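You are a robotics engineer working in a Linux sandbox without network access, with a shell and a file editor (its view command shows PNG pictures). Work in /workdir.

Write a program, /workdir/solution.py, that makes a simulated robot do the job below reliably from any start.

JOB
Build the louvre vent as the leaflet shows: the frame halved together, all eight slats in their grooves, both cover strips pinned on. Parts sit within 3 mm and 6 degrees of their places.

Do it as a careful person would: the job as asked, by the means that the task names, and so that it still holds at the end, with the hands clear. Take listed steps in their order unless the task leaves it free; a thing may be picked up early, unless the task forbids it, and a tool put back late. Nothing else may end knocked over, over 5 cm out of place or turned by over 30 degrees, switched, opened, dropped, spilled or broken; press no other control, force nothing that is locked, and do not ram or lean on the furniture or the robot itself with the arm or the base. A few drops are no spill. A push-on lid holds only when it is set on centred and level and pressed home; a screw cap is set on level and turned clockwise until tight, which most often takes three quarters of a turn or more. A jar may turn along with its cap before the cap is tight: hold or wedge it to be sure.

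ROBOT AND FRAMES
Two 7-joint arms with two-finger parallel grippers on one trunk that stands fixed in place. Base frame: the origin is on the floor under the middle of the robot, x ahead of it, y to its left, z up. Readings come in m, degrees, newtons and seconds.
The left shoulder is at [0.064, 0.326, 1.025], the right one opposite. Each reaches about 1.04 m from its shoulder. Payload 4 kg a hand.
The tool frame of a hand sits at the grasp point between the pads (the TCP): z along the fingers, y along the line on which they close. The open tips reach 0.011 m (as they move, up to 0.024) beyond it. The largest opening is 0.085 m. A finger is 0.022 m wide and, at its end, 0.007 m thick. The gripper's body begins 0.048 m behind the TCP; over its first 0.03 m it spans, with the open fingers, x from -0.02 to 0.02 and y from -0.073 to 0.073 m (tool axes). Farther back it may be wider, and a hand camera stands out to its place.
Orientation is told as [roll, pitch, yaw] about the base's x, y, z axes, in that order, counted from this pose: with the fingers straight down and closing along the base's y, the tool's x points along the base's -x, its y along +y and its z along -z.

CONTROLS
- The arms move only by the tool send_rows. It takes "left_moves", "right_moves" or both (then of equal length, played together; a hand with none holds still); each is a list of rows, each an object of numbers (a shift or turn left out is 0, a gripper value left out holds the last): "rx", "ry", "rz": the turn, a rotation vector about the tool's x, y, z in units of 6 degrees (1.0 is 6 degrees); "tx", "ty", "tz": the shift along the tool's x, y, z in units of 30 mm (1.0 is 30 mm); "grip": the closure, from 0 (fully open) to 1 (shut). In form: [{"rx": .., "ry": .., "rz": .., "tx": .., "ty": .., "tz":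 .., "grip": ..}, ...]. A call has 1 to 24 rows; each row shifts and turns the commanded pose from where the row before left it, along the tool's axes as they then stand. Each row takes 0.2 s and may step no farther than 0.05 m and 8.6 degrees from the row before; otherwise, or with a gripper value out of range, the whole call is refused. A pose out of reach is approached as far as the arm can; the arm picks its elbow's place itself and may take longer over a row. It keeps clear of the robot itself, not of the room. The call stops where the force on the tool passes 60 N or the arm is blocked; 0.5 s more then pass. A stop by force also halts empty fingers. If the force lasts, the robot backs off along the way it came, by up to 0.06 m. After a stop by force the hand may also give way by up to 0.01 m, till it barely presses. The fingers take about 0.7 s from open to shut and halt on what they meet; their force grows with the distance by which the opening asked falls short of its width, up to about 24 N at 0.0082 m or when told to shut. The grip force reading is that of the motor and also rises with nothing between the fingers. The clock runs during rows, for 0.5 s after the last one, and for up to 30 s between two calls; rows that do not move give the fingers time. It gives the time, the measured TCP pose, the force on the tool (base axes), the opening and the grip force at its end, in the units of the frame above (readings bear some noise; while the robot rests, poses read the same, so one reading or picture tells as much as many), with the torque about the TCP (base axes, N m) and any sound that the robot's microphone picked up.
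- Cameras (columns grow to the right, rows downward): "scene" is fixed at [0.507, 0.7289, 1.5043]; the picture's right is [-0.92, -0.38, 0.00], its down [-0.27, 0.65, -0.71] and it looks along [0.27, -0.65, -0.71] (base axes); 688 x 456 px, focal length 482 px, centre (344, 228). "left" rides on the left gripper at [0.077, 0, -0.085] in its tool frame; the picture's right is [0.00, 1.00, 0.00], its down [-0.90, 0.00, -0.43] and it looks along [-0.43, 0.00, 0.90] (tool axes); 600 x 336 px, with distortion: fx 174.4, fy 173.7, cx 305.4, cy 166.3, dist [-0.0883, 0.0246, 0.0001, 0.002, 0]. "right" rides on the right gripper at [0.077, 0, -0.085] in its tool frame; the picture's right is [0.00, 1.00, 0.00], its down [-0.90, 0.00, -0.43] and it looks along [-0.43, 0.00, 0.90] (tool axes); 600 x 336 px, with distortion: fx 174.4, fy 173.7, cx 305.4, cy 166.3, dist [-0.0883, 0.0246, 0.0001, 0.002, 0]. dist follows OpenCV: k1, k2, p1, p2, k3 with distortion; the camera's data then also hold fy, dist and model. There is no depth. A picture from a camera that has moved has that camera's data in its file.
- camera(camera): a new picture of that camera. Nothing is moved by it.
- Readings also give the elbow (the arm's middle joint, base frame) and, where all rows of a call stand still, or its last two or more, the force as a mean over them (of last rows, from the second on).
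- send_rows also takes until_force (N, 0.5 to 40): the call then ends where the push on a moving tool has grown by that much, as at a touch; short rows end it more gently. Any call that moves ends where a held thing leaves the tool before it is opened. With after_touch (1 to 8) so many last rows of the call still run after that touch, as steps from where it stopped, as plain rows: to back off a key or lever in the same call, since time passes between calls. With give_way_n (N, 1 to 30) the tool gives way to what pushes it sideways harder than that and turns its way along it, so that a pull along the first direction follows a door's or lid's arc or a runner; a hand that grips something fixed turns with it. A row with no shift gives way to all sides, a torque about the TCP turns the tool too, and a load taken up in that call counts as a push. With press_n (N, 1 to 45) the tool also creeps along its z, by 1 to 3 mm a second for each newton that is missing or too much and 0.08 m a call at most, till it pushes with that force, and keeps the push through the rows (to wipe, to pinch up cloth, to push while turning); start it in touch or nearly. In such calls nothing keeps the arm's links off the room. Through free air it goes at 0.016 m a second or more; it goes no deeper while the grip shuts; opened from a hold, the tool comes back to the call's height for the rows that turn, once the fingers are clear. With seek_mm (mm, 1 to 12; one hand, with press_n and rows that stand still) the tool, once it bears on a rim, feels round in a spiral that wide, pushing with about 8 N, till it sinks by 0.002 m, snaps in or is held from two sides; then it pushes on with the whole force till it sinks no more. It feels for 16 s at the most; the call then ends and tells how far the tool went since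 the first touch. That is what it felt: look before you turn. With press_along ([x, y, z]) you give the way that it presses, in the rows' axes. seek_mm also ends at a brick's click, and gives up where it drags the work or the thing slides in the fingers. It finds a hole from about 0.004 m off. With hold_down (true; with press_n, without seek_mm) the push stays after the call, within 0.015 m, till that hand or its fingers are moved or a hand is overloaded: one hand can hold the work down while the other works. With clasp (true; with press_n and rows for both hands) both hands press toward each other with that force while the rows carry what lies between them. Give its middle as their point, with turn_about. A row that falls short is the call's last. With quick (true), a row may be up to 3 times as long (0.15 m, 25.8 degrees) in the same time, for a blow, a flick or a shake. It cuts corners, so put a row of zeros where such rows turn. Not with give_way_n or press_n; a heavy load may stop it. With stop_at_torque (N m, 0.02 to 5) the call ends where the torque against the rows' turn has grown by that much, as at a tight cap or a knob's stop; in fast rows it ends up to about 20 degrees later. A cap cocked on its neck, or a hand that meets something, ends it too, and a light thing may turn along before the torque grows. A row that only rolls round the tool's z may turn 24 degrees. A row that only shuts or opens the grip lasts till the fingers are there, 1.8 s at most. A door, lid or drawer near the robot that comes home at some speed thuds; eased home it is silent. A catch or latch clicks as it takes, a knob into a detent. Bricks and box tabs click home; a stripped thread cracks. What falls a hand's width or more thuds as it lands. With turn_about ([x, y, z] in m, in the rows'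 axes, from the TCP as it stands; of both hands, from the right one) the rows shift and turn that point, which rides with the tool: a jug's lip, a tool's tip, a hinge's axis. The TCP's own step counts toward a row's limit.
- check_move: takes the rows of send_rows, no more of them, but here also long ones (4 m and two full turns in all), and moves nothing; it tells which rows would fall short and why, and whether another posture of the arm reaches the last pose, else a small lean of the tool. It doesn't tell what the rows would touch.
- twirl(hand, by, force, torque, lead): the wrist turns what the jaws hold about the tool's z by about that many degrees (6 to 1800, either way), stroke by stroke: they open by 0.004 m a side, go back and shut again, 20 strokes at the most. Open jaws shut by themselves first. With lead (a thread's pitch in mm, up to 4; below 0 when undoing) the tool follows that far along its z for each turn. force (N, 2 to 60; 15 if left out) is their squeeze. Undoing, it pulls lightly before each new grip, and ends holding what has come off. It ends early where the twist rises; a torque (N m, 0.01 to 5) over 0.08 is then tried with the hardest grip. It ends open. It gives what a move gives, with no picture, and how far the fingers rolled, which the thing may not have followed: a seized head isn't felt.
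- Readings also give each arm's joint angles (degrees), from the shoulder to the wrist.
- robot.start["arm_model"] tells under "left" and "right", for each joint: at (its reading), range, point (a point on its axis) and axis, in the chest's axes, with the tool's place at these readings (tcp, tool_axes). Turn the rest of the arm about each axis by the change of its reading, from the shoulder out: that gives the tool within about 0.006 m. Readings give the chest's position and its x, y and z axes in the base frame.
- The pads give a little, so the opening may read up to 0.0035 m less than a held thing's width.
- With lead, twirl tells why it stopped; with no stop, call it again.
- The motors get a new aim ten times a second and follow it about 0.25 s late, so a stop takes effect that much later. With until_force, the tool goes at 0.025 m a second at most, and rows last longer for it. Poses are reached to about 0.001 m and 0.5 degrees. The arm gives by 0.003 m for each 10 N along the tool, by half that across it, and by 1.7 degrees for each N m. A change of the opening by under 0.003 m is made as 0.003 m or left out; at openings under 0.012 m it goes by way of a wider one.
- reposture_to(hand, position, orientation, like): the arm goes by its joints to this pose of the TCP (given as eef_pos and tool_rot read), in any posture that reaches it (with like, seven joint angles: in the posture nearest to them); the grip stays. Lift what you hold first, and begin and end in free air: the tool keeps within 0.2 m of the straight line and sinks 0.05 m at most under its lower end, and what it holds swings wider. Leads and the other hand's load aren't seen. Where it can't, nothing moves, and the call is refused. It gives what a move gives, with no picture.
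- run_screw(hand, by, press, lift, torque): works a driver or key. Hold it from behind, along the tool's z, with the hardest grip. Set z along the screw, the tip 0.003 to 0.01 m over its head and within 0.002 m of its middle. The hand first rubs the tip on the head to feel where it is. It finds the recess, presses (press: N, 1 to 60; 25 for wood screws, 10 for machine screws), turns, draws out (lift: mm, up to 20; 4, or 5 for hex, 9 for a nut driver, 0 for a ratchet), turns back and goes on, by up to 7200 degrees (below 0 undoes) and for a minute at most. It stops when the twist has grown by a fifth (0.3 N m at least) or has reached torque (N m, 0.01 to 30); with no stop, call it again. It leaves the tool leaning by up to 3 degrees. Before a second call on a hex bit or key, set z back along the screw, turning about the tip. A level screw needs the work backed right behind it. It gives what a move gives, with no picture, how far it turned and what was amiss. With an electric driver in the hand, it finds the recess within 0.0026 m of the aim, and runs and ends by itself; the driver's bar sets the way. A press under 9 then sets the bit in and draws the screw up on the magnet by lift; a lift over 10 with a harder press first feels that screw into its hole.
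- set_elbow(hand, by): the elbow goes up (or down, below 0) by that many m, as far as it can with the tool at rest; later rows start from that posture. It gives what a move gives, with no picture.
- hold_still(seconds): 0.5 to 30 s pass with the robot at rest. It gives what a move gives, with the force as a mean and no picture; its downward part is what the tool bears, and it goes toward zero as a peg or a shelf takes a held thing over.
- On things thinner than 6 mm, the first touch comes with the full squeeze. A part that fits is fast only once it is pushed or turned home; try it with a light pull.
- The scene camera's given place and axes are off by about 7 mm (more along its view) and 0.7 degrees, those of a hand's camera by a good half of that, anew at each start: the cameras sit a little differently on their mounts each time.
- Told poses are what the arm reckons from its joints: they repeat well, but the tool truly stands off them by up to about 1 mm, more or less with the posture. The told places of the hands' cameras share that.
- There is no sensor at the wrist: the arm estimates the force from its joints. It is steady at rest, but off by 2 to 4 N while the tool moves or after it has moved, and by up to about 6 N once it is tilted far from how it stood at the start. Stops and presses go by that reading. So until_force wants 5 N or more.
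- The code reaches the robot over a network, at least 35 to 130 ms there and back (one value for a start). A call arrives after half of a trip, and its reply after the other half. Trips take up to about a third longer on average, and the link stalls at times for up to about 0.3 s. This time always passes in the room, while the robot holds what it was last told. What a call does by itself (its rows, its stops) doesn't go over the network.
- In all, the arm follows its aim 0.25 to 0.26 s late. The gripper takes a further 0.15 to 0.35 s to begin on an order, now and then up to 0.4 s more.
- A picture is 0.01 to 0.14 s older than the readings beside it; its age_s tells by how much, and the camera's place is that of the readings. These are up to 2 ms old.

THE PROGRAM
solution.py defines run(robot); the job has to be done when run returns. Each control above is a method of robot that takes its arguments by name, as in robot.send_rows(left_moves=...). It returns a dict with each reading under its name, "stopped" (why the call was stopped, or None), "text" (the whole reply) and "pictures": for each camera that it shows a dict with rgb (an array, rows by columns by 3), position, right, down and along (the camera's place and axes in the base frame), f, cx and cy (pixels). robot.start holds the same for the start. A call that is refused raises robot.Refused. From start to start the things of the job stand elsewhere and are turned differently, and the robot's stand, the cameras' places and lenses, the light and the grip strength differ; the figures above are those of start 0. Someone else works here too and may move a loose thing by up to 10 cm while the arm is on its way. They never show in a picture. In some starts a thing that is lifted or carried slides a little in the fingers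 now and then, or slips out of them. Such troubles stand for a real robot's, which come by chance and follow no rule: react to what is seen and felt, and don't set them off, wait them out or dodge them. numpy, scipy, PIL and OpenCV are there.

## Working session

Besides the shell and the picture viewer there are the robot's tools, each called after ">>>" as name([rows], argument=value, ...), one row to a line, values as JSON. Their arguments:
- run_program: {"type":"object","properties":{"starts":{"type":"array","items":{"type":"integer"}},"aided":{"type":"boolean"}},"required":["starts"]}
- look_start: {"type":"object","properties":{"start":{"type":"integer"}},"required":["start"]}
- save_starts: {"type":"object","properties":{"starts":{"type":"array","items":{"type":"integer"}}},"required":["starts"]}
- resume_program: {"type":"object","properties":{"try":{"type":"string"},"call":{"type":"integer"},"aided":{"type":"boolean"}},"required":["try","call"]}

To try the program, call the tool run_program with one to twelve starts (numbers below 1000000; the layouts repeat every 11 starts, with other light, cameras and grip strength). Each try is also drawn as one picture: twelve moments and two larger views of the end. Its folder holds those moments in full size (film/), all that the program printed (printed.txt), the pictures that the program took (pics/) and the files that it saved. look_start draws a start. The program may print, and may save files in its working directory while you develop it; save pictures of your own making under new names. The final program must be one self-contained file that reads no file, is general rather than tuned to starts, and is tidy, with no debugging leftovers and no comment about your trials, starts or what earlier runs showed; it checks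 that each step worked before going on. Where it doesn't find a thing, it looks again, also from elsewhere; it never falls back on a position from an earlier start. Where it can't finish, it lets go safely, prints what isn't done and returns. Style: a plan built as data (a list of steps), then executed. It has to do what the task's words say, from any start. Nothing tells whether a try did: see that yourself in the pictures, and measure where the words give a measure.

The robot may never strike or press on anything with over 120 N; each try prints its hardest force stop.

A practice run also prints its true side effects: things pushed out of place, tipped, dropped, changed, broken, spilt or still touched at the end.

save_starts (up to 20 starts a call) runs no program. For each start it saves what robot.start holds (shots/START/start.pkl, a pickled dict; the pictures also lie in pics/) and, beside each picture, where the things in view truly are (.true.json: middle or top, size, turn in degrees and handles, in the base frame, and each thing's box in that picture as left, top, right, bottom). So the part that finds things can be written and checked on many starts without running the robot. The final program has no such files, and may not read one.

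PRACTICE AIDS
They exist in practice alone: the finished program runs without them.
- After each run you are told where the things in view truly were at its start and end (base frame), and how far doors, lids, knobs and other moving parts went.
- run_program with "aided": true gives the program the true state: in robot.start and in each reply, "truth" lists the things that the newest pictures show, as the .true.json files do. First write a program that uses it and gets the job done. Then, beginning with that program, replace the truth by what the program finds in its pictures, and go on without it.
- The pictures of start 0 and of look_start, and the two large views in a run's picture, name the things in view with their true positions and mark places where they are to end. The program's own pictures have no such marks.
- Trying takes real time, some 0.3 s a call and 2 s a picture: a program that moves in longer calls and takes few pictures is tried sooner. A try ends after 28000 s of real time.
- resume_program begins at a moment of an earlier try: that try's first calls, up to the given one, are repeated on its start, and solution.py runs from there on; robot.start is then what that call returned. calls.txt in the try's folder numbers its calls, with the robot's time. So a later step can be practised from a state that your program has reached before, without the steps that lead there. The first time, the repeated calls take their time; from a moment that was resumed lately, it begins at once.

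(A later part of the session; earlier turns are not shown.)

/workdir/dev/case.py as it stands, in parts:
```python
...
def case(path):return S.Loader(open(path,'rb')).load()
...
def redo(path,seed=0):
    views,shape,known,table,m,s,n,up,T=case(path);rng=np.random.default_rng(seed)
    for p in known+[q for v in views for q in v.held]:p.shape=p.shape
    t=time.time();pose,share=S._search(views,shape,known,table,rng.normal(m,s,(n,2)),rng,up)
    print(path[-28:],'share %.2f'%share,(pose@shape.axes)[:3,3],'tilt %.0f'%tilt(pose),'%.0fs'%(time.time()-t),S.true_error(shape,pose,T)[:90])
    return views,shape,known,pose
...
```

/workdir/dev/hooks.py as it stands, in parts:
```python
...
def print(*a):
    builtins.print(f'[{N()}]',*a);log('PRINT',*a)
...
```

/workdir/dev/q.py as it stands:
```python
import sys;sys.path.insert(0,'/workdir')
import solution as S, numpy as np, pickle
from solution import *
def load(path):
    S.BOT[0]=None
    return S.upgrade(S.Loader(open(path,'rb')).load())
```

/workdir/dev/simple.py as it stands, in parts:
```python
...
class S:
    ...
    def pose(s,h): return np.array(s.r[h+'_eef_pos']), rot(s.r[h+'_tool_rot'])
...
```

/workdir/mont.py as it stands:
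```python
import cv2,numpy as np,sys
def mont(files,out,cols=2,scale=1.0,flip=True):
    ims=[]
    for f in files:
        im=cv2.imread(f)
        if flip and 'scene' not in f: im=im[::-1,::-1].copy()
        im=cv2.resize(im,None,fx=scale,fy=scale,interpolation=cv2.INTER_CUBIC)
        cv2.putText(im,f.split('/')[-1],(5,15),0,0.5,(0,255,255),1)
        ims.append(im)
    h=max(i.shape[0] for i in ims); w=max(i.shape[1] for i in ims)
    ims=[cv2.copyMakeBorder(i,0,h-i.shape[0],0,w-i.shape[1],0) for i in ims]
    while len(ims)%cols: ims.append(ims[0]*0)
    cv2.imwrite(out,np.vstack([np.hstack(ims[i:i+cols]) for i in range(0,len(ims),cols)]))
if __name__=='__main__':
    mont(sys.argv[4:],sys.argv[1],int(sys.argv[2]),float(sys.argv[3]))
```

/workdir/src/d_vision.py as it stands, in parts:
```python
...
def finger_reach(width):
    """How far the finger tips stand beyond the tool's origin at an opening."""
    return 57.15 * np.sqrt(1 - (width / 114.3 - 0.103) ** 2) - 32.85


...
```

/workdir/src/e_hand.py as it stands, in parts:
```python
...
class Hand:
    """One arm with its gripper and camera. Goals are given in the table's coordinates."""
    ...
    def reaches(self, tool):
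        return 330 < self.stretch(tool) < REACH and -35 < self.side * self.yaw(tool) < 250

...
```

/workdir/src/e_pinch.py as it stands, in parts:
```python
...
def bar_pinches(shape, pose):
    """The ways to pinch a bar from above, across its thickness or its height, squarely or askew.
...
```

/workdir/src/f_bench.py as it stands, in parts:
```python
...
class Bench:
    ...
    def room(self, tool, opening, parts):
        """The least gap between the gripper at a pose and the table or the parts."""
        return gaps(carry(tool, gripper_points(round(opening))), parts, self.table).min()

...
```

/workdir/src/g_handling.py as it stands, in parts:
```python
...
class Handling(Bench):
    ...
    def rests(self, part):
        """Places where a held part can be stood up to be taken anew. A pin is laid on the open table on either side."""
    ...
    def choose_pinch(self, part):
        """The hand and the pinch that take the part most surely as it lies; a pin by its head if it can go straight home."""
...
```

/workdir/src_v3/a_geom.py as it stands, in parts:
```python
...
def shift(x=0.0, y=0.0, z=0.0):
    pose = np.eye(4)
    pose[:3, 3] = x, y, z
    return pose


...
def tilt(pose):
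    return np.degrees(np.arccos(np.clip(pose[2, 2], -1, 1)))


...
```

>>> run_program(starts=[39,40,41,43], aided=true)

```text
start 39: the program ran to its end; ended at 231 s after 97 calls; force stops 0; side effects: none; picture: runs/035_start39/film.png
truly, at the start (base frame, m): far vent side middle [0.86, 0.005, 0.762], turned -93.0 degrees; near vent side middle [0.701, -0.022, 0.762], turned -97.0 degrees; vent end middle [0.657, -0.23, 0.762], turned -85.0 degrees; cover strip middle [0.742, -0.352, 0.746], turned -1.0 degrees; vent end middle [0.742, -0.279, 0.762], turned -88.0 degrees; cover strip middle [0.72, -0.427, 0.746], turned -7.0 degrees; louvre slat middle [0.788, 0.415, 0.769], turned -104.0 degrees; louvre slat middle [0.781, 0.387, 0.769], turned -104.0 degrees; louvre slat middle [0.774, 0.358, 0.769], turned -104.0 degrees; louvre slat middle [0.767, 0.33, 0.769], turned -104.0 degrees; louvre slat middle [0.76, 0.302, 0.769], turned -104.0 degrees; louvre slat middle [0.753, 0.274, 0.769], turned -104.0 degrees; louvre slat middle [0.746, 0.246, 0.769], turned -104.0 degrees; louvre slat middle [0.739, 0.218, 0.769], turned -104.0 degrees; headed pin middle [0.623, 0.38, 0.769], turned -90.0 degrees; headed pin middle [0.624, 0.342, 0.769], turned -90.0 degrees
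truly, at the end (base frame, m): far vent side middle [0.813, 0.006, 0.75], turned -95.0 degrees; near vent side middle [0.579, 0.029, 0.762], turned -100.0 degrees; vent end middle [0.657, -0.23, 0.762], turned -85.0 degrees; cover strip middle [0.742, -0.352, 0.746], turned -1.0 degrees; vent end middle [0.742, -0.279, 0.762], turned -88.0 degrees; cover strip middle [0.72, -0.427, 0.746], turned -7.0 degrees; louvre slat middle [0.788, 0.415, 0.769], turned -104.0 degrees; louvre slat middle [0.781, 0.387, 0.769], turned -104.0 degrees; louvre slat middle [0.774, 0.358, 0.769], turned -104.0 degrees; louvre slat middle [0.767, 0.33, 0.769], turned -104.0 degrees; louvre slat middle [0.76, 0.302, 0.769], turned -104.0 degrees; louvre slat middle [0.753, 0.274, 0.769], turned -104.0 degrees; louvre slat middle [0.746, 0.246, 0.769], turned -104.0 degrees; louvre slat middle [0.739, 0.218, 0.769], turned -104.0 degrees; headed pin middle [0.623, 0.38, 0.769], turned -90.0 degrees; headed pin middle [0.624, 0.342, 0.769], turned -90.0 degrees
[0] DROPS {'far side': 0.45, 'near side': 0.57, 'end 1': 0.51, 'slat 5': 0.42, 'cover strip 1': 0.5, 'cover strip 2': 0.27, 'pin 2': 0.15} MOVES ['pin 3']
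[54] far side: the far side slipped out of the fingers
[65] far side: the far side lies where the fingers cannot take it
[75] far side: the far side lies where the fingers cannot take it
[85] far side: the far side lies where the fingers cannot take it
[95] far side: the far side lies where the fingers cannot take it
[97] Not done: far side, near side, end 1, end 2, squaring the frame, slat 1, slat 2, slat 3, slat 4, slat 5, slat 6, slat 7, slat 8, checking the slats, squaring the louvre, cover strip 1, cover strip 2, pin 1, pin 2, pin 3, pin 4, last check, withdrawing

start 40: the program ran to its end; ended at 1160 s after 846 calls; force stops 0; side effects: none; picture: runs/035_start40/film.png
truly, at the start (base frame, m): far vent side middle [0.821, -0.03, 0.762], turned -116.0 degrees; near vent side middle [0.657, 0.029, 0.762], turned -75.0 degrees; vent end middle [0.724, -0.235, 0.762], turned -94.0 degrees; cover strip middle [0.732, -0.338, 0.746], turned -4.0 degrees; vent end middle [0.749, -0.289, 0.762], turned -90.0 degrees; cover strip middle [0.791, -0.426, 0.746], turned -1.0 degrees; louvre slat middle [0.776, 0.432, 0.769], turned -94.0 degrees; louvre slat middle [0.774, 0.403, 0.769], turned -94.0 degrees; louvre slat middle [0.772, 0.374, 0.769], turned -94.0 degrees; louvre slat middle [0.77, 0.345, 0.769], turned -94.0 degrees; louvre slat middle [0.768, 0.317, 0.769], turned -94.0 degrees; louvre slat middle [0.766, 0.288, 0.769], turned -94.0 degrees; louvre slat middle [0.764, 0.259, 0.769], turned -94.0 degrees; louvre slat middle [0.762, 0.23, 0.769], turned -94.0 degrees; headed pin middle [0.615, 0.398, 0.769], turned -90.0 degrees; headed pin middle [0.615, 0.36, 0.769], turned -90.0 degrees
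truly, at the end (base frame, m): far vent side middle [0.732, 0.034, 0.762], turned -96.0 degrees; near vent side middle [0.573, 0.051, 0.762], turned -96.0 degrees; vent end middle [0.667, 0.182, 0.762], turned -96.0 degrees; cover strip middle [0.733, 0.035, 0.79], turned 84.0 degrees; vent end middle [0.637, -0.097, 0.762], turned -96.0 degrees; cover strip middle [0.573, 0.051, 0.79], turned 84.0 degrees; louvre slat middle [0.641, -0.059, 0.764], turned -96.0 degrees; louvre slat middle [0.644, -0.03, 0.764], turned -96.0 degrees; louvre slat middle [0.647, -0.001, 0.764], turned -96.0 degrees; louvre slat middle [0.651, 0.028, 0.764], turned -96.0 degrees; louvre slat middle [0.653, 0.057, 0.764], turned -96.0 degrees; louvre slat middle [0.657, 0.085, 0.764], turned -96.0 degrees; louvre slat middle [0.66, 0.114, 0.764], turned -96.0 degrees; louvre slat middle [0.662, 0.143, 0.764], turned -96.0 degrees; headed pin middle [0.587, 0.19, 0.789], turned -82.0 degrees; headed pin middle [0.558, -0.088, 0.789], turned 146.0 degrees
[0] DROPS {'far side': 0.38, 'near side': 0.4, 'end 2': 0.27, 'slat 2': 0.3, 'cover strip 2': 0.62, 'pin 1': 0.18, 'pin 3': 0.23} MOVES []
[124] end 2: the end 2 slipped out of the fingers
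[186] slat 2: the slat 2 slipped out of the fingers
[338] cover strip 1: the holes of the cover strip 1 are not over those of the frame
[358] cover strip 2: the cover strip 2 slipped out of the fingers
[384] cover strip 2: the cover strip 2 slipped out of the fingers
[416] cover strip 2: the holes of the cover strip 2 are not over those of the frame
[438] pin 1: the pin 1 slipped out of the fingers
[532] pin 1: the pin 1 does not find its hole
[602] pin 1: the pin 1 does not find its hole
[675] GIVING UP pin 1 the pin 1 does not find its hole
[747] pin 3: the pin 3 slipped out of the fingers
[841] The louvre vent is built.
[846] VERDICT 0.5 0.7 0.8 0.4 1.1 0.9 0.9 0.6 0.9 1.2 1.0 1.4 0.7 1.5 0.6 1.1 ? ?

start 41: the program ran to its end; ended at 516 s after 260 calls; force stops 0; side effects: none; picture: runs/035_start41/film.png
truly, at the start (base frame, m): far vent side middle [0.794, -0.025, 0.762], turned -104.0 degrees; near vent side middle [0.626, -0.037, 0.762], turned -108.0 degrees; vent end middle [0.736, -0.229, 0.762], turned -88.0 degrees; cover strip middle [0.738, -0.343, 0.746], turned 1.0 degrees; vent end middle [0.717, -0.283, 0.762], turned -83.0 degrees; cover strip middle [0.8, -0.453, 0.746], turned 12.0 degrees; louvre slat middle [0.736, 0.422, 0.769], turned -92.0 degrees; louvre slat middle [0.735, 0.393, 0.769], turned -92.0 degrees; louvre slat middle [0.733, 0.364, 0.769], turned -92.0 degrees; louvre slat middle [0.732, 0.335, 0.769], turned -92.0 degrees; louvre slat middle [0.731, 0.306, 0.769], turned -92.0 degrees; louvre slat middle [0.73, 0.277, 0.769], turned -92.0 degrees; louvre slat middle [0.728, 0.248, 0.769], turned -92.0 degrees; louvre slat middle [0.727, 0.219, 0.769], turned -92.0 degrees; headed pin middle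 [0.577, 0.283, 0.769], turned -93.0 degrees; headed pin middle [0.575, 0.246, 0.769], turned -93.0 degrees
truly, at the end (base frame, m): far vent side middle [0.781, -0.016, 0.762], turned -102.0 degrees; near vent side middle [0.624, 0.017, 0.762], turned -102.0 degrees; vent end middle [0.732, 0.137, 0.762], turned -102.0 degrees; cover strip middle [0.738, -0.343, 0.746], turned 1.0 degrees; vent end middle [0.673, -0.136, 0.762], turned -102.0 degrees; cover strip middle [0.8, -0.453, 0.746], turned 12.0 degrees; louvre slat middle [0.736, 0.422, 0.769], turned -93.0 degrees; louvre slat middle [0.735, 0.393, 0.769], turned -93.0 degrees; louvre slat middle [0.734, 0.364, 0.769], turned -93.0 degrees; louvre slat middle [0.732, 0.335, 0.769], turned -93.0 degrees; louvre slat middle [0.731, 0.306, 0.769], turned -93.0 degrees; louvre slat middle [0.73, 0.277, 0.769], turned -93.0 degrees; louvre slat middle [0.72, 0.177, 0.758], turned -106.0 degrees; louvre slat middle [0.724, 0.099, 0.764], turned -102.0 degrees; headed pin middle [0.577, 0.283, 0.769], turned -93.0 degrees; headed pin middle [0.575, 0.246, 0.769], turned -93.0 degrees
[0] DROPS {'far side': 0.38, 'near side': 0.21, 'end 2': 0.41, 'slat 2': 0.48, 'cover strip 1': 0.21, 'pin 2': 0.49, 'pin 3': 0.51, 'pin 4': 0.65} MOVES ['near side']
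[43] MOVED belief near side [ 49.33 -36.19]
[45] near side: the near side is not where it was
[132] end 2: the end 2 slipped out of the fingers
[204] slat 2: the slat 2 slipped out of the fingers
[228] slat 2: the slat 2 was not caught
[238] slat 2: the slat 2 lies where the fingers cannot take it
[248] slat 2: the slat 2 lies where the fingers cannot take it
[258] slat 2: the slat 2 lies where the fingers cannot take it
[260] Not done: slat 2, slat 3, slat 4, slat 5, slat 6, slat 7, slat 8, checking the slats, squaring the louvre, cover strip 1, cover strip 2, pin 1, pin 2, pin 3, pin 4, last check, withdrawing

start 43: the program ran to its end; ended at 364 s after 227 calls; force stops 0; side effects: none; picture: runs/035_start43/film.png
truly, at the start (base frame, m): far vent side middle [0.828, -0.022, 0.762], turned -96.0 degrees; near vent side middle [0.637, 0.0, 0.762], turned -98.0 degrees; vent end middle [0.752, -0.223, 0.762], turned -91.0 degrees; cover strip middle [0.717, -0.347, 0.746], turned 1.0 degrees; vent end middle [0.739, -0.288, 0.762], turned -96.0 degrees; cover strip middle [0.829, -0.441, 0.746], turned -13.0 degrees; louvre slat middle [0.781, 0.398, 0.769], turned -95.0 degrees; louvre slat middle [0.778, 0.369, 0.769], turned -95.0 degrees; louvre slat middle [0.776, 0.34, 0.769], turned -95.0 degrees; louvre slat middle [0.774, 0.311, 0.769], turned -95.0 degrees; louvre slat middle [0.771, 0.283, 0.769], turned -95.0 degrees; louvre slat middle [0.769, 0.254, 0.769], turned -95.0 degrees; louvre slat middle [0.767, 0.225, 0.769], turned -95.0 degrees; louvre slat middle [0.764, 0.196, 0.769], turned -95.0 degrees; headed pin middle [0.614, 0.376, 0.769], turned -92.0 degrees; headed pin middle [0.612, 0.338, 0.769], turned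 -92.0 degrees
truly, at the end (base frame, m): far vent side middle [0.747, -0.026, 0.762], turned -103.0 degrees; near vent side middle [0.578, -0.049, 0.762], turned -102.0 degrees; vent end middle [0.701, 0.131, 0.762], turned -105.0 degrees; cover strip middle [0.717, -0.347, 0.746], turned 1.0 degrees; vent end middle [0.741, -0.288, 0.762], turned -96.0 degrees; cover strip middle [0.829, -0.441, 0.746], turned -13.0 degrees; louvre slat middle [0.781, 0.398, 0.769], turned -95.0 degrees; louvre slat middle [0.778, 0.369, 0.769], turned -95.0 degrees; louvre slat middle [0.776, 0.34, 0.769], turned -95.0 degrees; louvre slat middle [0.774, 0.311, 0.769], turned -95.0 degrees; louvre slat middle [0.771, 0.283, 0.769], turned -95.0 degrees; louvre slat middle [0.769, 0.254, 0.769], turned -95.0 degrees; louvre slat middle [0.767, 0.225, 0.769], turned -95.0 degrees; louvre slat middle [0.764, 0.196, 0.769], turned -95.0 degrees; headed pin middle [0.614, 0.376, 0.769], turned -92.0 degrees; headed pin middle [0.612, 0.338, 0.769], turned -92.0 degrees
[0] DROPS {'far side': 0.59, 'slat 1': 0.33, 'slat 2': 0.51, 'slat 4': 0.27, 'slat 6': 0.2, 'slat 8': 0.17} MOVES ['near side', 'end 1', 'slat 3', 'slat 4', 'pin 1']
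[43] MOVED belief near side [28.56 60.22]
[56] MOVED belief end 1 [-54.23  15.47]
[62] end 1: the end 1 is not where it was
[122] end 2: the end 2 does not go into its notches
[146] end 2: the end 2 does not go into its notches
[170] end 2: the end 2 does not go into its notches
[195] end 2: the end 2 does not go into its notches
[219] end 2: the end 2 does not go into its notches
[227] Not done: end 2, squaring the frame, slat 1, slat 2, slat 3, slat 4, slat 5, slat 6, slat 7, slat 8, checking the slats, squaring the louvre, cover strip 1, cover strip 2, pin 1, pin 2, pin 3, pin 4, last check, withdrawing
```

```bash
cd /workdir; W=200 ./lg 035_start39 44 70 all | head -60; echo; W=200 ./lg 035_start43 56 150 all | grep -v "^\[.*\]   move" | head -120
```

```text
[44]   move right [576.2   3.1 839.9] err [0.08 0.25 0.28] F [-0.4  1.2 -0.6] w 39.8 st 543 
[45] fit right 1 warp [-0.01  0.09 -0.38  0.03 -0.01  0.  ] ((6, 4, 2.5, 2),)
[45]        near side  [-0.64 -4.48  0.    0.    0.   -0.28] [[114, 114], [57, 57]]  TRUE [-0.7  0.6  0.3]
[46]   move right [828.4 -63.1 840.6] err [ 0.59 -0.    0.81] F [2.  0.4 0.5] w 56.6 st 705 
[47] fit right 1 warp [ 0.04  0.   -0.16 -0.04  0.01 -0.01] ((6, 4, 2.5, 2),)
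[47]        far side  [-0.15  0.09  0.   -0.   -0.   -0.1 ] [[121, 121], [58, 59]]  TRUE [ 0.8 -0.3  0.3]
[48]   move right [834.9 -62.5 818.4] err [0.41 0.86 2.78] F [-0.4  1.8  1.6] w 56.6 st 708 
[49]   move right [842.4 -63.9 785.6] err [-0.35 -0.11 -1.19] F [1.8 1.4 0.2] w 56.6 st 714 
[51]   move right [841.8 -64.3 792.3] err [-1.1 -0.1 -1.7] F [-0.6  0.6 -1.3] w 19.9 st 715 
[53] INJECTED DROP [785. -63. 791.]
[54] PRINT far side: the far side slipped out of the fingers
[55]   move right [ 479.3 -398.5 1022.3] err [-0.68  1.44  1.92] F [-1.1  0.2 -0.6] w 0.0 st 524 
[56]   move left [780.6   1.  892.2] err [ 0.62 -0.29 -0.36] F [-2.2 -0.2 -0.2] w 0.0 st 682 
[58]   move left [587.9   8.8 892.7] err [-0.25  0.7   0.  ] F [-1.4 -0.2  0.8] w 0.0 st 708 
[60]   move left [809.4  88.4 892.4] err [-0.11  0.   -0.05] F [-1.3 -0.9  1.1] w 0.0 st 680 
[62]   move left [663.1  53.5 892.8] err [-0.17  0.12 -0.2 ] F [0.1 0.8 1.2] w 0.0 st 710 
[64]   move left [783.9 116.5 885.6] err [0.27 0.76 0.25] F [-1.  -0.5 -0.6] w 0.0 st 694 
[65] fit left 5 warp [ 0.28  0.24 -0.06 -0.09  0.04  0.08] ()
[65] SEARCH 5 80000 share 0.67 [812.77   6.61 749.99] tilt 92 8s TRUE [-0.   0.6 -0.3]
[65] STANDS_READY False
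[65] ---- begin far side
[65] PRINT far side: the far side lies where the fingers cannot take it
[66]   move left [787.7   8.5 891. ] err [-0.34 -0.49 -0.26] F [-2.1  0.5  0.3] w 0.0 st 664 
[68]   move left [620.4  23.2 892.4] err [-0.1  -0.5   0.67] F [0.5 0.4 0.9] w 0.0 st 708 
[70]   move left [810.4 104.7 893. ] err [0.55 0.41 0.32] F [-1.5 -1.8 -0.1] w 0.0 st 707 

[56] fit right 1 warp [ 0.   -0.01 -0.25 -0.11  0.06  0.  ] ((6, 4, 2.5, 2),)
[56]        near side  [ 0.26  0.63  0.   -0.   -0.   -0.19] [[80, 104], [36, 52]]  TRUE [ -0.5 -57.6   0.7] BIG at [0.58, -0.039, 0.762] yaw -102.0 tilt 0
[56]        far side  [ 0.04  0.23  0.   -0.   -0.   -0.21] [[96, 96], [46, 46]]  TRUE [-0.8  0.   0.7]
[56] ==== near side
[56] ---- begin end 1
[56] PRINT MOVED belief end 1 [-54.23  15.47]
[60] fit right 2 warp [-0.13 -0.06 -0.48  0.02 -0.01  0.02] ((6, 4, 2.5, 2),)
[60]        frame  [-0.42 -0.22  0.   -0.   -0.   -0.02] [[0, 0], [0, 0]]  
[60]        far side  [-0.37 -0.42  0.   -0.   -0.    0.01] [[170, 170], [90, 90]]  TRUE [-0.4  0.5  0.7]
[60]        near side  [-0.51 -0.04  0.    0.   -0.    0.03] [[145, 174], [56, 93]]  TRUE [ -0.1 -57.6   0.7] BIG at [0.58, -0.039, 0.762] yaw -102.0 tilt 0
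[60] SIDE_ERRORS [ 0.34 -0.32]
[62] fit right 1 warp [-0.06 -0.02  0.01  0.01 -0.02  0.01] ((6, 4, 2.5, 2),)
[62]        end 1  [-0.01 -3.36 -0.    0.    0.   -2.56] [[3, 60], [0, 16]] missed TRUE [54.7 -3.   0.7] BIG at [0.752, -0.223, 0.762] yaw -91.0 tilt 0
[62] fit right 1 warp [-0.02  0.03 -0.02 -0.   -0.   -0.  ] ((14, 10, 6, 4, 2.5, 2),)
[62]        end 1  [  0.09 -14.21   0.     0.     0.     4.97] [[32, 62], [0, 16]] missed TRUE [54.6  0.7  0.7] BIG at [0.752, -0.223, 0.762] yaw -91.0 tilt 0
[62] PRINT end 1: the end 1 is not where it was
[72] fit right 5 warp [ 0.25  0.26  0.08  0.02 -0.03 -0.01] ()
[72] SEARCH 5 80000 share 0.59 [ 753.02 -223.38  761.6 ] tilt 0 8s TRUE [ 1.  -0.4  0.4]
[82] fit right 5 warp [ 0.06  0.18 -0.23  0.01  0.03 -0.03] ()
[82] SEARCH 5 30000 share 0.62 [ 752.73 -223.28  761.57] tilt 0 6s TRUE [-0.7  0.3  0.4]
[82] STANDS_READY True
[82] ---- begin end 1
[86] fit right 2 warp [-0.08 -0.04 -0.35 -0.05 -0.02 -0.03] ((6, 4, 2.5, 2),)
[86]        frame  [ 0.18 -0.32  0.   -0.    0.    0.04] [[0, 0], [0, 0]]  
[86]        far side  [ 0.32 -0.15  0.   -0.   -0.   -0.11] [[170, 170], [90, 90]]  TRUE [-0.6 -0.1  0.7]
[86]        near side  [ 0.06 -0.52  0.   -0.    0.    0.15] [[143, 172], [55, 92]]  TRUE [ -0.2 -58.    0.7] BIG at [0.58, -0.039, 0.762] yaw -102.0 tilt 0
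[86] SIDE_ERRORS [ 0.64 -0.23]
[88] fit right 1 warp [-0.01  0.15 -0.11 -0.02 -0.    0.  ] ((6, 4, 2.5, 2),)
[88]        end 1  [ 0.12 -0.38  0.    0.    0.   -0.14] [[59, 71], [16, 16]]  TRUE [-0.8  0.5  0.7]
[93] fit right 1 warp [-0.    0.01 -0.02  0.05 -0.04 -0.05] ((6, 4, 2.5, 2),)
[93]        frame  [-0.43 -0.06  0.   -0.    0.   -0.06] [[0, 0], [0, 0]]  
[93]        far side  [-0.44 -0.15 -0.   -0.    0.   -0.06] [[12, 12], [21, 33]]  TRUE [-0.1  0.1  0.7]
[93]        near side  [-0.42  0.02  0.   -0.    0.   -0.06] [[54, 78], [24, 38]]  TRUE [  0.3 -58.    0.7] BIG at [0.58, -0.039, 0.762] yaw -102.0 tilt 0
[93]        end 1 HELD [ 0.78  0.24  0.17 -0.1  -0.22 -0.2 ] [[15, 19], [47, 48]]  TRUE [-0.9 -0.1 -0.3]
[93] NOTE_GRIP 1.0
[96] EASE True
[97] fit right 1 warp [0. 0. 0. 0. 0. 0.] ((6, 4, 2.5, 2),)
[97]        end 1 HELD [ 0.33  0.05  1.    0.06 -0.54 -0.02] [[16, 20], [43, 48]]  TRUE [-0.9 -0.5 -0.6]
[97] NOTE_GRIP 0.4
[107] PRESS -0.0 5s
[107] ==== end 1
[107] ---- begin end 2
[111] fit right 2 warp [-0.01  0.07 -0.24 -0.03  0.01 -0.02] ((6, 4, 2.5, 2),)
[111]        frame  [ 1.49  0.09  0.   -0.    0.   -0.14] [[0, 0], [0, 0]]  
[111]        far side  [ 1.7   0.35  0.   -0.    0.   -0.21] [[170, 170], [89, 90]]  TRUE [-0.8 -0.1  0.7]
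[111]        near side  [ 0.53 -0.23  0.   -0.    0.    0.02] [[145, 174], [56, 93]]  TRUE [ -0.2 -57.8   0.7] BIG at [0.58, -0.039, 0.762] yaw -102.0 tilt 0
[111]        end 1  [ 2.75  0.15 -0.   -0.    0.   -0.08] [[77, 82], [20, 22]]  TRUE [-1.3  0.5  0.7]
[111] SIDE_ERRORS [-0.14  0.61]
[113] fit right 1 warp [-0.    0.09 -0.06  0.   -0.    0.  ] ((6, 4, 2.5, 2),)
[113]        end 2  [ 0.22 -0.17  0.    0.    0.   -0.16] [[67, 71], [16, 16]]  TRUE [-0.7  0.9  0.7]
[118] fit right 1 warp [ 0.02  0.28 -0.2   0.1   0.04  0.05] ((6, 4, 2.5, 2),)
[118]        frame  [ 0.22  1.09  0.    0.    0.   -0.05] [[0, 0], [0, 0]]  
[118]        far side  [ 0.21  0.98 -0.    0.    0.   -0.05] [[10, 10], [15, 28]]  TRUE [-1.  -1.   0.7]
[118]        near side  [ 0.22  1.2   0.   -0.    0.   -0.04] [[73, 74], [30, 35]]  TRUE [ -0.4 -59.    0.7] BIG at [0.58, -0.039, 0.762] yaw -102.0 tilt 0
[118]        end 1  [ 0.35  1.09  0.    0.    0.   -0.05] [[13, 14], [0, 0]]  TRUE [-1.6 -0.6  0.7]
[118]        end 2 HELD [ 0.33  0.33  0.46  0.19 -0.35 -0.44] [[16, 19], [40, 48]]  TRUE [-0.6  0.4 -0.4]
[118] NOTE_GRIP 1.2
[121] EASE False
[122] PRINT end 2: the end 2 does not go into its notches
[123] CAN_FOLLOW True
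[123] CHOOSE_ROUTE [array([ 740., -289.,  739.])]
[128] FEEL 9.3
[131] ---- begin end 2
[135] fit right 2 warp [-0.09  0.11 -0.36 -0.01 -0.01  0.04] ((6, 4, 2.5, 2),)
[135]        frame  [-0.32 -2.69  0.   -0.    0.    0.03] [[0, 0], [0, 0]]  
[135]        far side  [-0.21 -2.66  0.   -0.    0.   -0.06] [[170, 170], [90, 90]]  TRUE [-0.6  0.7  0.7]
[135]        near side  [-0.35 -3.75  0.   -0.    0.    0.11] [[141, 172], [53, 93]]  TRUE [ -0.5 -58.4   0.7] BIG at [0.579, -0.042, 0.762] yaw -102.0 tilt 0
[135]        end 1  [-0.47 -1.95 -0.   -0.    0.   -0.23] [[74, 82], [19, 22]]  TRUE [-1.   0.3  0.7]
[135] SIDE_ERRORS [-0.46  1.55]
[137] fit right 1 warp [-0.    0.14 -0.1  -0.01  0.   -0.  ] ((6, 4, 2.5, 2),)
[137]        end 2  [ 0.13 -0.11  0.    0.    0.    0.45] [[67, 72], [16, 16]]  TRUE [-0.   0.3  0.7]
[142] fit right 1 warp [ 0.01  0.25 -0.17  0.09  0.03  0.04] ((6, 4, 2.5, 2),)
[142]        frame  [ 0.46  0.81  0.   -0.    0.   -0.09] [[0, 0], [0, 0]]  
[142]        far side  [ 0.45  0.65 -0.    0.    0.   -0.09] [[4, 4], [15, 27]] missed TRUE [-1.1  0.   0.7]
[142]        near side  [ 0.45  0.98  0.   -0.    0.   -0.08] [[74, 76], [31, 36]]  TRUE [ -0.9 -59.4   0.7] BIG at [0.579, -0.042, 0.762] yaw -102.0 tilt 0
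[142]        end 1  [ 0.67  0.82  0.   -0.    0.   -0.09] [[11, 12], [0, 0]]  TRUE [-1.6 -0.5  0.7]
[142]        end 2 HELD [ 0.6   0.36  0.09 -0.08 -0.44 -0.29] [[18, 22], [41, 48]]  TRUE [-0.4 -0.4  0.7]
[142] NOTE_GRIP 1.3
[145] EASE False
[146] PRINT end 2: the end 2 does not go into its notches
[147] CAN_FOLLOW True
[147] CHOOSE_ROUTE [array([ 740., -289.,  739.])]
```

View /workdir/runs/035_start43/film.png

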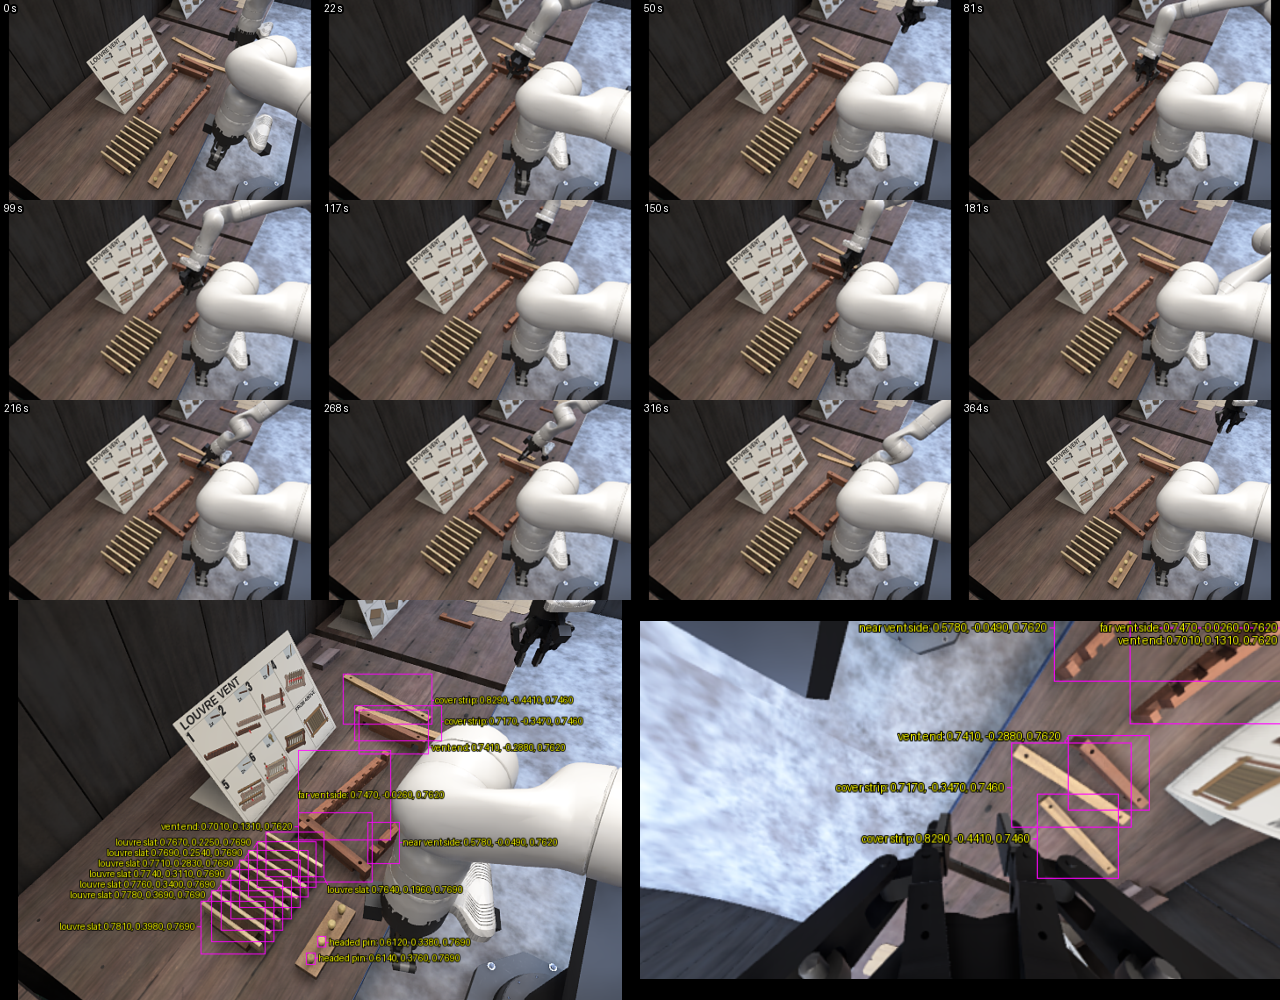

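```bash
cd /workdir && W=220 ./lg 035_start40 436 540 all | grep -v "  move" | grep -v "^\[[0-9]*\]        \(far\|near\|end\|frame\)" | head -90; cat dev/pinch.py
```

```text
[437] INJECTED DROP [618. 230. 856.]
[438] PRINT pin 1: the pin 1 slipped out of the fingers
[448] fit left 5 warp [-0.22 -0.04  0.17 -0.02 -0.05  0.03] ()
[448] SEARCH 5 80000 share 0.64 [614.17 228.7  748.86] tilt 81 6s TRUE [-84.5 -95.1 -38.1] BIG at [0.615, 0.36, 0.769] yaw -90.0 tilt 0
[448] STANDS_READY False
[448] ---- begin pin 1
[449] CAN_FOLLOW True
[449] CHOOSE_ROUTE [array([ 716., -106.,  777.])]
[449] CHOOSE_PINCH ('left', 4.2, 16.0, 22, array([ -7.75,  13.43,  39.81, -76.53,  44.19,  99.74]), array([15.51,  0.  , 39.81,  0.  , 75.  ,  0.  ])) 6s
[460] FEEL 0.0
[463] CAN_FOLLOW True
[463] CHOOSE_ROUTE [array([ 716., -106.,  777.])]
[465] fit left 1 warp [-0.05  0.05 -0.06 -0.02 -0.01 -0.  ] ((6, 4, 2.5, 2),)
[465]        cover strip 1  [ 0.03  0.55 -0.   -0.    0.    0.  ] [[4, 4], [5, 5]] missed TRUE [ 0.2 -0.7  0.3]
[465]        cover strip 2  [-0.58  0.79  0.   -0.    0.   -0.15] [[19, 22], [7, 11]]  TRUE [0.8 0.1 0.3]
[465]        pin 1 HELD [-1.65  0.01  0.01 -0.   -0.   -0.  ] [[0, 0], [5, 5]] missed TRUE [476.6  44.7 -66.6] BIG at [0.615, 0.36, 0.769] yaw -90.0 tilt 0
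[473] FEEL 0.0 10s
[476] FEEL 7.9 6s
[480] FEEL 8.3 6s
[484] FEEL 7.9 6s
[488] FEEL 7.7 6s
[492] FEEL 8.0 6s
[496] FEEL 8.2 7s
[500] FEEL 8.0 5s
[504] FEEL 8.3 6s
[508] FEEL 8.2 6s
[512] FEEL 8.2 6s
[516] FEEL 8.0 6s
[520] FEEL 8.1 6s
[524] FEEL 8.1 6s
[527] FEEL 9.4
[530] FEEL 9.5
[532] PRINT pin 1: the pin 1 does not find its hole
[532] ---- begin pin 1
[533] CAN_FOLLOW True
[533] CHOOSE_ROUTE [array([ 717., -105.,  777.])]
[535] fit left 1 warp [-0.04 -0.01 -0.15 -0.03  0.01 -0.02] ((6, 4, 2.5, 2),)
[535]        cover strip 1  [ 0.8   0.8  -0.   -0.    0.    0.32] [[1, 1], [6, 6]] missed TRUE [ 0.3 -0.4  0.3]
[535]        cover strip 2  [-0.2   0.19  0.   -0.    0.    0.02] [[21, 23], [7, 11]]  TRUE [ 1.1 -1.1  0.3]
[535]        pin 1 HELD [-1.5   0.11  0.01 -0.   -0.   -0.  ] [[0, 0], [5, 5]] missed TRUE [476.1  44.  -66.1] BIG at [0.615, 0.36, 0.769] yaw -90.0 tilt 0
import sys;sys.path.insert(0,'/workdir/dev')
from case import *
import os
S.Hand.can_follow=lambda s,g:True
for path in sys.argv[1:]:
    d=os.path.dirname(path);n=int(path.split('case')[-1][:4])
    job=load(max(f for f in glob.glob(d+'/state*.pkl') if int(f[-8:-4])<=n))
    cache=path+'.pose'
    views,shape,known=case(path)[:3]
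    if os.path.exists(cache):pose=pickle.load(open(cache,'rb'))
    else:pose=redo(path)[3];pickle.dump(pose,open(cache,'wb'))
    for k in known:
        for p in job.parts:
            if p.name==k.name:p.pose=k.pose
    pin=next(p for p in job.parts if p.shape is shape and p.name not in [k.name for k in known]);pin.pose=pose;pin.base=None;pin.upset=True;pin.astray=False
    P=list(pin_pinches(pose));known=job.known()
    print(path,pin.name,len(P),(inv(job.frame.pose)@pose@shift(z=32))[:3,3],(inv(job.frame.pose)@pose)[:3,2])
    for w in (16,7.5,38):
        R=[(job.room(pose@p.approach@shift(z=finger_reach(p.width)-finger_reach(p.opening)),p.opening,known),p.merit) for p in P if p.width==w and any(h.reaches(pose@p.approach) for h in job.hands)]
        if R:R=np.array(R);print('  ',w,len(R),'best room %.1f'%R[:,0].max(),(R[:,0]>.5).sum(),(R[:,0]>-1.5).sum())
    t=time.time()
    try:h,p=job.choose_pinch(pin);print('  ->',h.name,'%.1f'%p.merit,p.width,p.opening,'tilt %.0f'%tilt(pose@p.approach),'room %.1f'%job.room(pose@p.approach,p.opening,known),'%.0fs'%(time.time()-t))
    except Trouble as e:print('  ',e,time.time()-t)
```

```bash
cd /workdir && W=220 ./lg 035_start41 200 240 all | head -70; ls runs/035_start41/*.pkl runs/035_start41/search*; python dev/eases.py 035
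```

```text
[200]   move left [696.4 249.9 797.6] err [-0.2   0.27 -0.72] F [-1.3 -1.1 -1.9] w 16.0 st 499 
[203] INJECTED DROP [687. 142. 852.]
[204] PRINT slat 2: the slat 2 slipped out of the fingers
[205]   move left [709.9 139.1 893. ] err [-0.54  0.19  0.01] F [-1.6  0.1 -1.8] w 0.0 st 580 
[207]   move left [678.3 101.1 891.6] err [-0.13  0.44  0.15] F [ 1.1 -1.9  0.9] w 0.0 st 708 
[209]   move left [737.8 226.5 893.6] err [-0.26 -0.07  1.06] F [-1.9  2.2 -2. ] w 0.0 st 621 
[211]   move left [687.8 150.9 890.4] err [0.15 0.02 0.81] F [-0.1 -1.3 -0.4] w 0.0 st 635 
[213]   move left [702.2 256.6 886.8] err [-0.12 -0.72  0.04] F [-2.4 -0.3 -2.6] w 0.0 st 604 
[214] fit left 5 warp [ 0.3   0.29 -0.12 -0.01  0.04  0.  ] ()
[214] SEARCH 5 80000 share 0.50 [719.09 178.25 761.01] tilt 22 7s TRUE [-0.9  0.4 -0.9]
[214] STANDS_READY False
[214] ---- begin slat 2
[215] CAN_FOLLOW True 10s
[215] CHOOSE_ROUTE [array([732., 138., 784.])] 10s
[215] CHOOSE_PINCH ('left', np.float64(0.6), np.float64(8.0), 20, array([  0.  ,  11.98,  56.75, -30.  ,   0.  ,   0.  ]), array([ 0.  ,  0.  , 59.97,  0.  ,  0.  ,  0.  ])) 16s
[216]   move left [718.8 181.1 843.1] err [-0.74 -1.24 -0.1 ] F [0.3 1.4 0.3] w 20.1 st 685 
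[217]   move left [718.5 177.3 814. ] err [-0.36 -1.02 -0.49] F [-0.6  0.9  0.3] w 20.1 st 681 
[218]   move left [718.5 177.3 811.8] err [-0.25 -0.59 -0.64] F [-0.2  0.4  0.9] w 20.1 st 681 
[219]   move left [718.7 177.3 810.8] err [-0.02 -0.33  0.33] F [-0.3  0.5  1.1] w 20.1 st 681 
[220]   move left [718.7 176.8 807.6] err [ 0.02 -0.58 -0.9 ] F [0.3 1.5 0.3] w 20.1 st 681 
[221]   move left [719.1 175.8 806.6] err [ 0.46 -1.32  0.07] F [-0.2  1.6  0.3] w 20.1 st 681 
[222]   move left [718.9 176.  804.3] err [ 0.3  -0.87 -0.26] F [-0.4  0.6  0.6] w 20.1 st 680 
[223]   move left [718.  175.9 801.9] err [-0.57 -0.71 -0.69] F [-0.3  0.5  0.9] w 20.1 st 679 
[224]   move left [718.  175.8 800.1] err [-0.53 -0.55 -0.52] F [0.7 0.9 0.1] w 20.1 st 679 
[225]   move left [718.3 174.7 798.6] err [-0.19 -1.4  -0.05] F [0.6 0.  0.6] w 20.1 st 679 
[225] FEEL 0.0 5s
[228]   move left [719.7 181.7 843.2] err [ 0.16 -0.64 -0.  ] F [ 0.3  0.2 -0.5] w 20.1 st 686 
[228] PRINT slat 2: the slat 2 was not caught
[229]   move left [690.5 173.2 890.8] err [-0.59  0.09  0.29] F [-1.  -1.4 -1.9] w 0.0 st 506 
[231]   move left [701.7 116.7 892.6] err [ 0.1  -0.72  0.41] F [ 1.  -1.8 -0.2] w 0.0 st 709 
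[233]   move left [731.8 255.2 891.8] err [ 0.07  0.7  -0.36] F [-1.6  0.4 -1.6] w 0.0 st 606 
[235]   move left [691.3 171.1 890.1] err [ 0.44  0.24 -0.25] F [ 1.1 -1.1  0.4] w 0.0 st 659 
[237]   move left [709.9 279.9 885.7] err [-0.51  0.19 -0.74] F [-1.3  0.5 -1.3] w 0.0 st 631 
[238] fit left 5 warp [ 0.26  0.24 -0.07 -0.01  0.05  0.05] ()
[238] SEARCH 5 80000 share 0.51 [719.43 176.81 757.84] tilt 139 7s TRUE [-0.5  0.4  0.1]
[238] STANDS_READY False
[238] ---- begin slat 2
[238] PRINT slat 2: the slat 2 lies where the fingers cannot take it
[239]   move left [708.7 172.9 893.4] err [-0.03 -0.56  0.3 ] F [-1.3 -0.3 -1.7] w 0.0 st 562 
runs/035_start41/case0055_80000.pkl
runs/035_start41/case0065_30000.pkl
runs/035_start41/case0142_80000.pkl
runs/035_start41/case0152_30000.pkl
runs/035_start41/case0214_80000.pkl
runs/035_start41/case0238_80000.pkl
runs/035_start41/case0248_80000.pkl
runs/035_start41/case0258_80000.pkl
runs/035_start41/log.pkl
runs/035_start41/search0055_45.jpg
runs/035_start41/search0065_72.jpg
runs/035_start41/search0142_191.jpg
runs/035_start41/search0152_220.jpg
runs/035_start41/search0214_342.jpg
runs/035_start41/search0238_396.jpg
runs/035_start41/search0248_443.jpg
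runs/035_start41/search0258_498.jpg
runs/035_start41/state0030.pkl
runs/035_start41/state0043.pkl
runs/035_start41/state0078.pkl
runs/035_start41/state0103.pkl
runs/035_start41/state0177.pkl
runs/035_start41/state0181.pkl
runs/035_start41/state0196.pkl
035_start39
035_start40
  slat 1 dx -0.3 dy  0.8  0.5:  0.2  0.2 | -0.3 |  0.1 -0.4 
  slat 2 dx  0.3 dy  1.0  0.2: -0.2 -0.4 | -0.5 |  0.4 -0.4 
  slat 3 dx  0.2 dy -0.1 -0.1:  0.1 -0.7 | -0.3 |  0.6 -1.0 
  slat 4 dx  0.1 dy  0.8  0.7: -0.4 -0.4 | -0.7 | -0.1 -0.7 
  slat 5 dx -0.3 dy  0.6  0.4: -0.1 -0.8 |  0.2 | -0.2 -0.1 
  slat 6 dx  0.3 dy  0.6  0.3: -0.7 -0.4 | -0.9 | -0.5 -1.0 
  slat 7 dx -0.5 dy  1.0  0.7: -1.0 -0.4 | -0.1 | -0.7  0.1 
  slat 8 dx  0.2 dy -0.5  0.0:  0.1  0.9 | -0.2 | -0.8 -0.3 
035_start41
  slat 1 dx  0.4 dy -0.1  0.5: -0.9  0.2 | -0.4 |  0.6  0.1 
035_start43
```

```bash
cd /workdir && python mont.py v/a.png 1 1.0 runs/035_start41/search0238_396.jpg; ls runs/035_start40/fit04[6-9]* runs/035_start40/film | head -30; cat dev/case.py
```

```text
runs/035_start40/fit0465.jpg

runs/035_start40/film:
00_0s.png
01_47s.png
02_85s.png
03_122s.png
04_176s.png
05_257s.png
06_404s.png
07_560s.png
08_740s.png
09_866s.png
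10_1012s.png
11_1160s.png
import sys,time,glob;sys.path.insert(0,'/workdir/dev')
from q import *
S.QUIET[0]=True
def case(path):return S.Loader(open(path,'rb')).load()
def crops(views,point,shape=None,pose=None,r=45,k=3,n=10):
    ims=[]
    for v in views[-n:]:
        u=v.project(carry(inv(v.camera)@v.warp,[point]))[0].round().astype(int)
        im=S.bright(v,1);cut=lambda im:cv2.resize(cv2.getRectSubPix(im,(2*r,2*r),tuple(u.astype(float))),None,fx=k,fy=k,interpolation=cv2.INTER_CUBIC)
        a=cut(im);b=a.copy()
        if pose is not None:
            rows=shape.skin;rows=rows[np.cross(rows[:,3:6],rows[:,6:9]).any(1)]
            for w in v.project(carry(inv(v.camera)@v.warp@pose,rows[:,:3])):cv2.circle(b,tuple(((w-u+r)*k).astype(int)),1,(255,0,0),-1)
        ims.append(np.vstack([a[::-1,::-1],b[::-1,::-1]]))
    return np.hstack(ims)
def redo(path,seed=0):
    views,shape,known,table,m,s,n,up,T=case(path);rng=np.random.default_rng(seed)
    for p in known+[q for v in views for q in v.held]:p.shape=p.shape
    t=time.time();pose,share=S._search(views,shape,known,table,rng.normal(m,s,(n,2)),rng,up)
    print(path[-28:],'share %.2f'%share,(pose@shape.axes)[:3,3],'tilt %.0f'%tilt(pose),'%.0fs'%(time.time()-t),S.true_error(shape,pose,T)[:90])
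    return views,shape,known,pose
if __name__=='__main__':
    out=[]
    for p in sys.argv[1:]:
        views,shape,known,pose=redo(p);out.append(crops(views,(pose@shape.axes)[:3,3],shape,pose,*((45,3) if shape is PIN else (135,1)),n=5))
    cv2.imwrite('/workdir/v/a.png',np.vstack(out))
```

View /workdir/v/a.png

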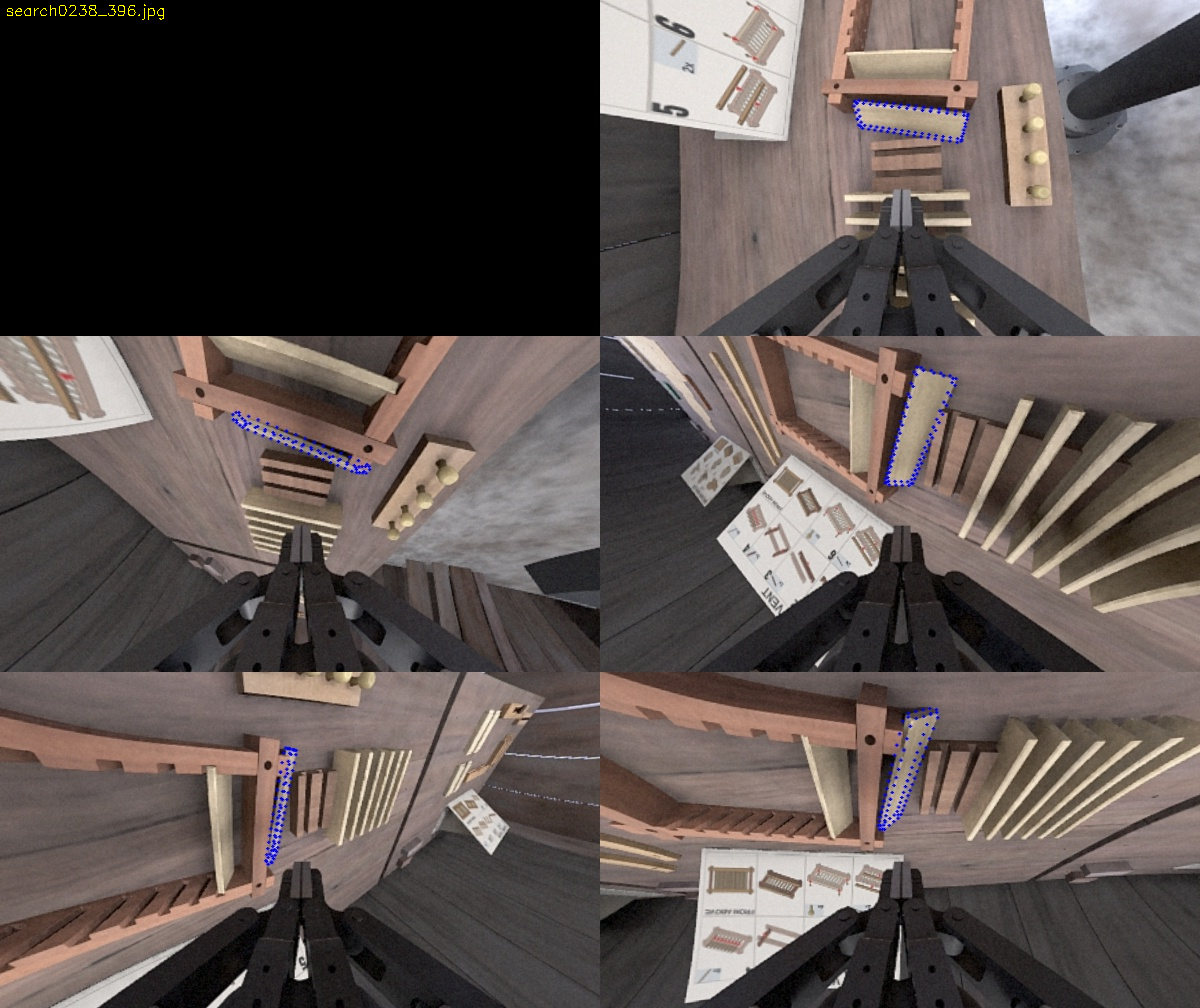

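```bash
cd /workdir && cat dev/q.py && ls runs/*/case*_80000.pkl | wc -l && cat > dev/barpinch.py <<'EOF'
import sys;sys.path.insert(0,'/workdir/dev')
from case import *
import os
S.Hand.can_follow=lambda s,g:True
def scene(path):
    d=os.path.dirname(path);n=int(path.split('case')[-1][:4])
    job=load(max(f for f in glob.glob(d+'/state*.pkl') if int(f[-8:-4])<=n))
    cache=path+'.pose'
    views,shape,known=case(path)[:3]
    if os.path.exists(cache):pose=pickle.load(open(cache,'rb'))
    else:pose=redo(path)[3];pickle.dump(pose,open(cache,'wb'))
    for k in known:
        for p in job.parts:
            if p.name==k.name:p.pose=k.pose
    part=next(p for p in job.parts if p.shape is shape and p.name not in [k.name for k in known]);part.pose=pose;part.base=None;part.upset=True;part.astray=False
    return job,part
if __name__=='__main__':
  for path in sys.argv[1:]:
    job,part=scene(path);pose=part.pose
    P=list(bar_pinches(part.shape,pose));known=job.known()
    print(path,part.name,len(P),(pose@part.shape.axes)[:3,3],'tilt %.0f'%tilt(pose))
    R=[(job.room(pose@p.approach@shift(z=finger_reach(p.width)-finger_reach(p.opening)),p.opening,known),p) for p in P if any(h.reaches(pose@p.approach) for h in job.hands)]
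    print('  reachable',len(R),'best room %.1f'%max([r for r,_ in R],default=-99),sum(r>.5 for r,_ in R),sum(r>-1.5 for r,_ in R),'rests',len(job.rests(part)))
    t=time.time()
    try:h,p=job.choose_pinch(part);print('  ->',h.name,'%.1f'%p.merit,p.width,p.opening,'tilt %.0f'%tilt(pose@p.approach),'room %.1f'%job.room(pose@p.approach,p.opening,known),'%.0fs'%(time.time()-t))
    except Trouble as e:print('  ',e,time.time()-t)
EOF
python dev/barpinch.py runs/035_start41/case0238_80000.pkl runs/035_start39/case0065_80000.pkl
```

```text
import sys;sys.path.insert(0,'/workdir')
import solution as S, numpy as np, pickle
from solution import *
def load(path):
    S.BOT[0]=None
    return S.upgrade(S.Loader(open(path,'rb')).load())
71
[0] 5_start41/case0238_80000.pkl share 0.51 [719.43 176.76 757.9 ] tilt 41 7s TRUE [-0.5 -0.4 -0.2]
[0] runs/035_start41/case0238_80000.pkl slat 2 6300 [719.43 176.76 757.9 ] tilt 41
[0]   reachable 3556 best room -5.1 0 0 rests 2
[0]    the slat 2 lies where the fingers cannot take it 12.405765533447266
[0] 5_start39/case0065_80000.pkl share 0.67 [812.92   6.73 749.74] tilt 92 7s TRUE [-0.3  0.7 -0.2]
[0] runs/035_start39/case0065_80000.pkl far side 6300 [812.92   6.73 749.74] tilt 92
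[0]   reachable 1736 best room 1.0 32 96 rests 2
[0]    the far side lies where the fingers cannot take it 7.120880126953125
```

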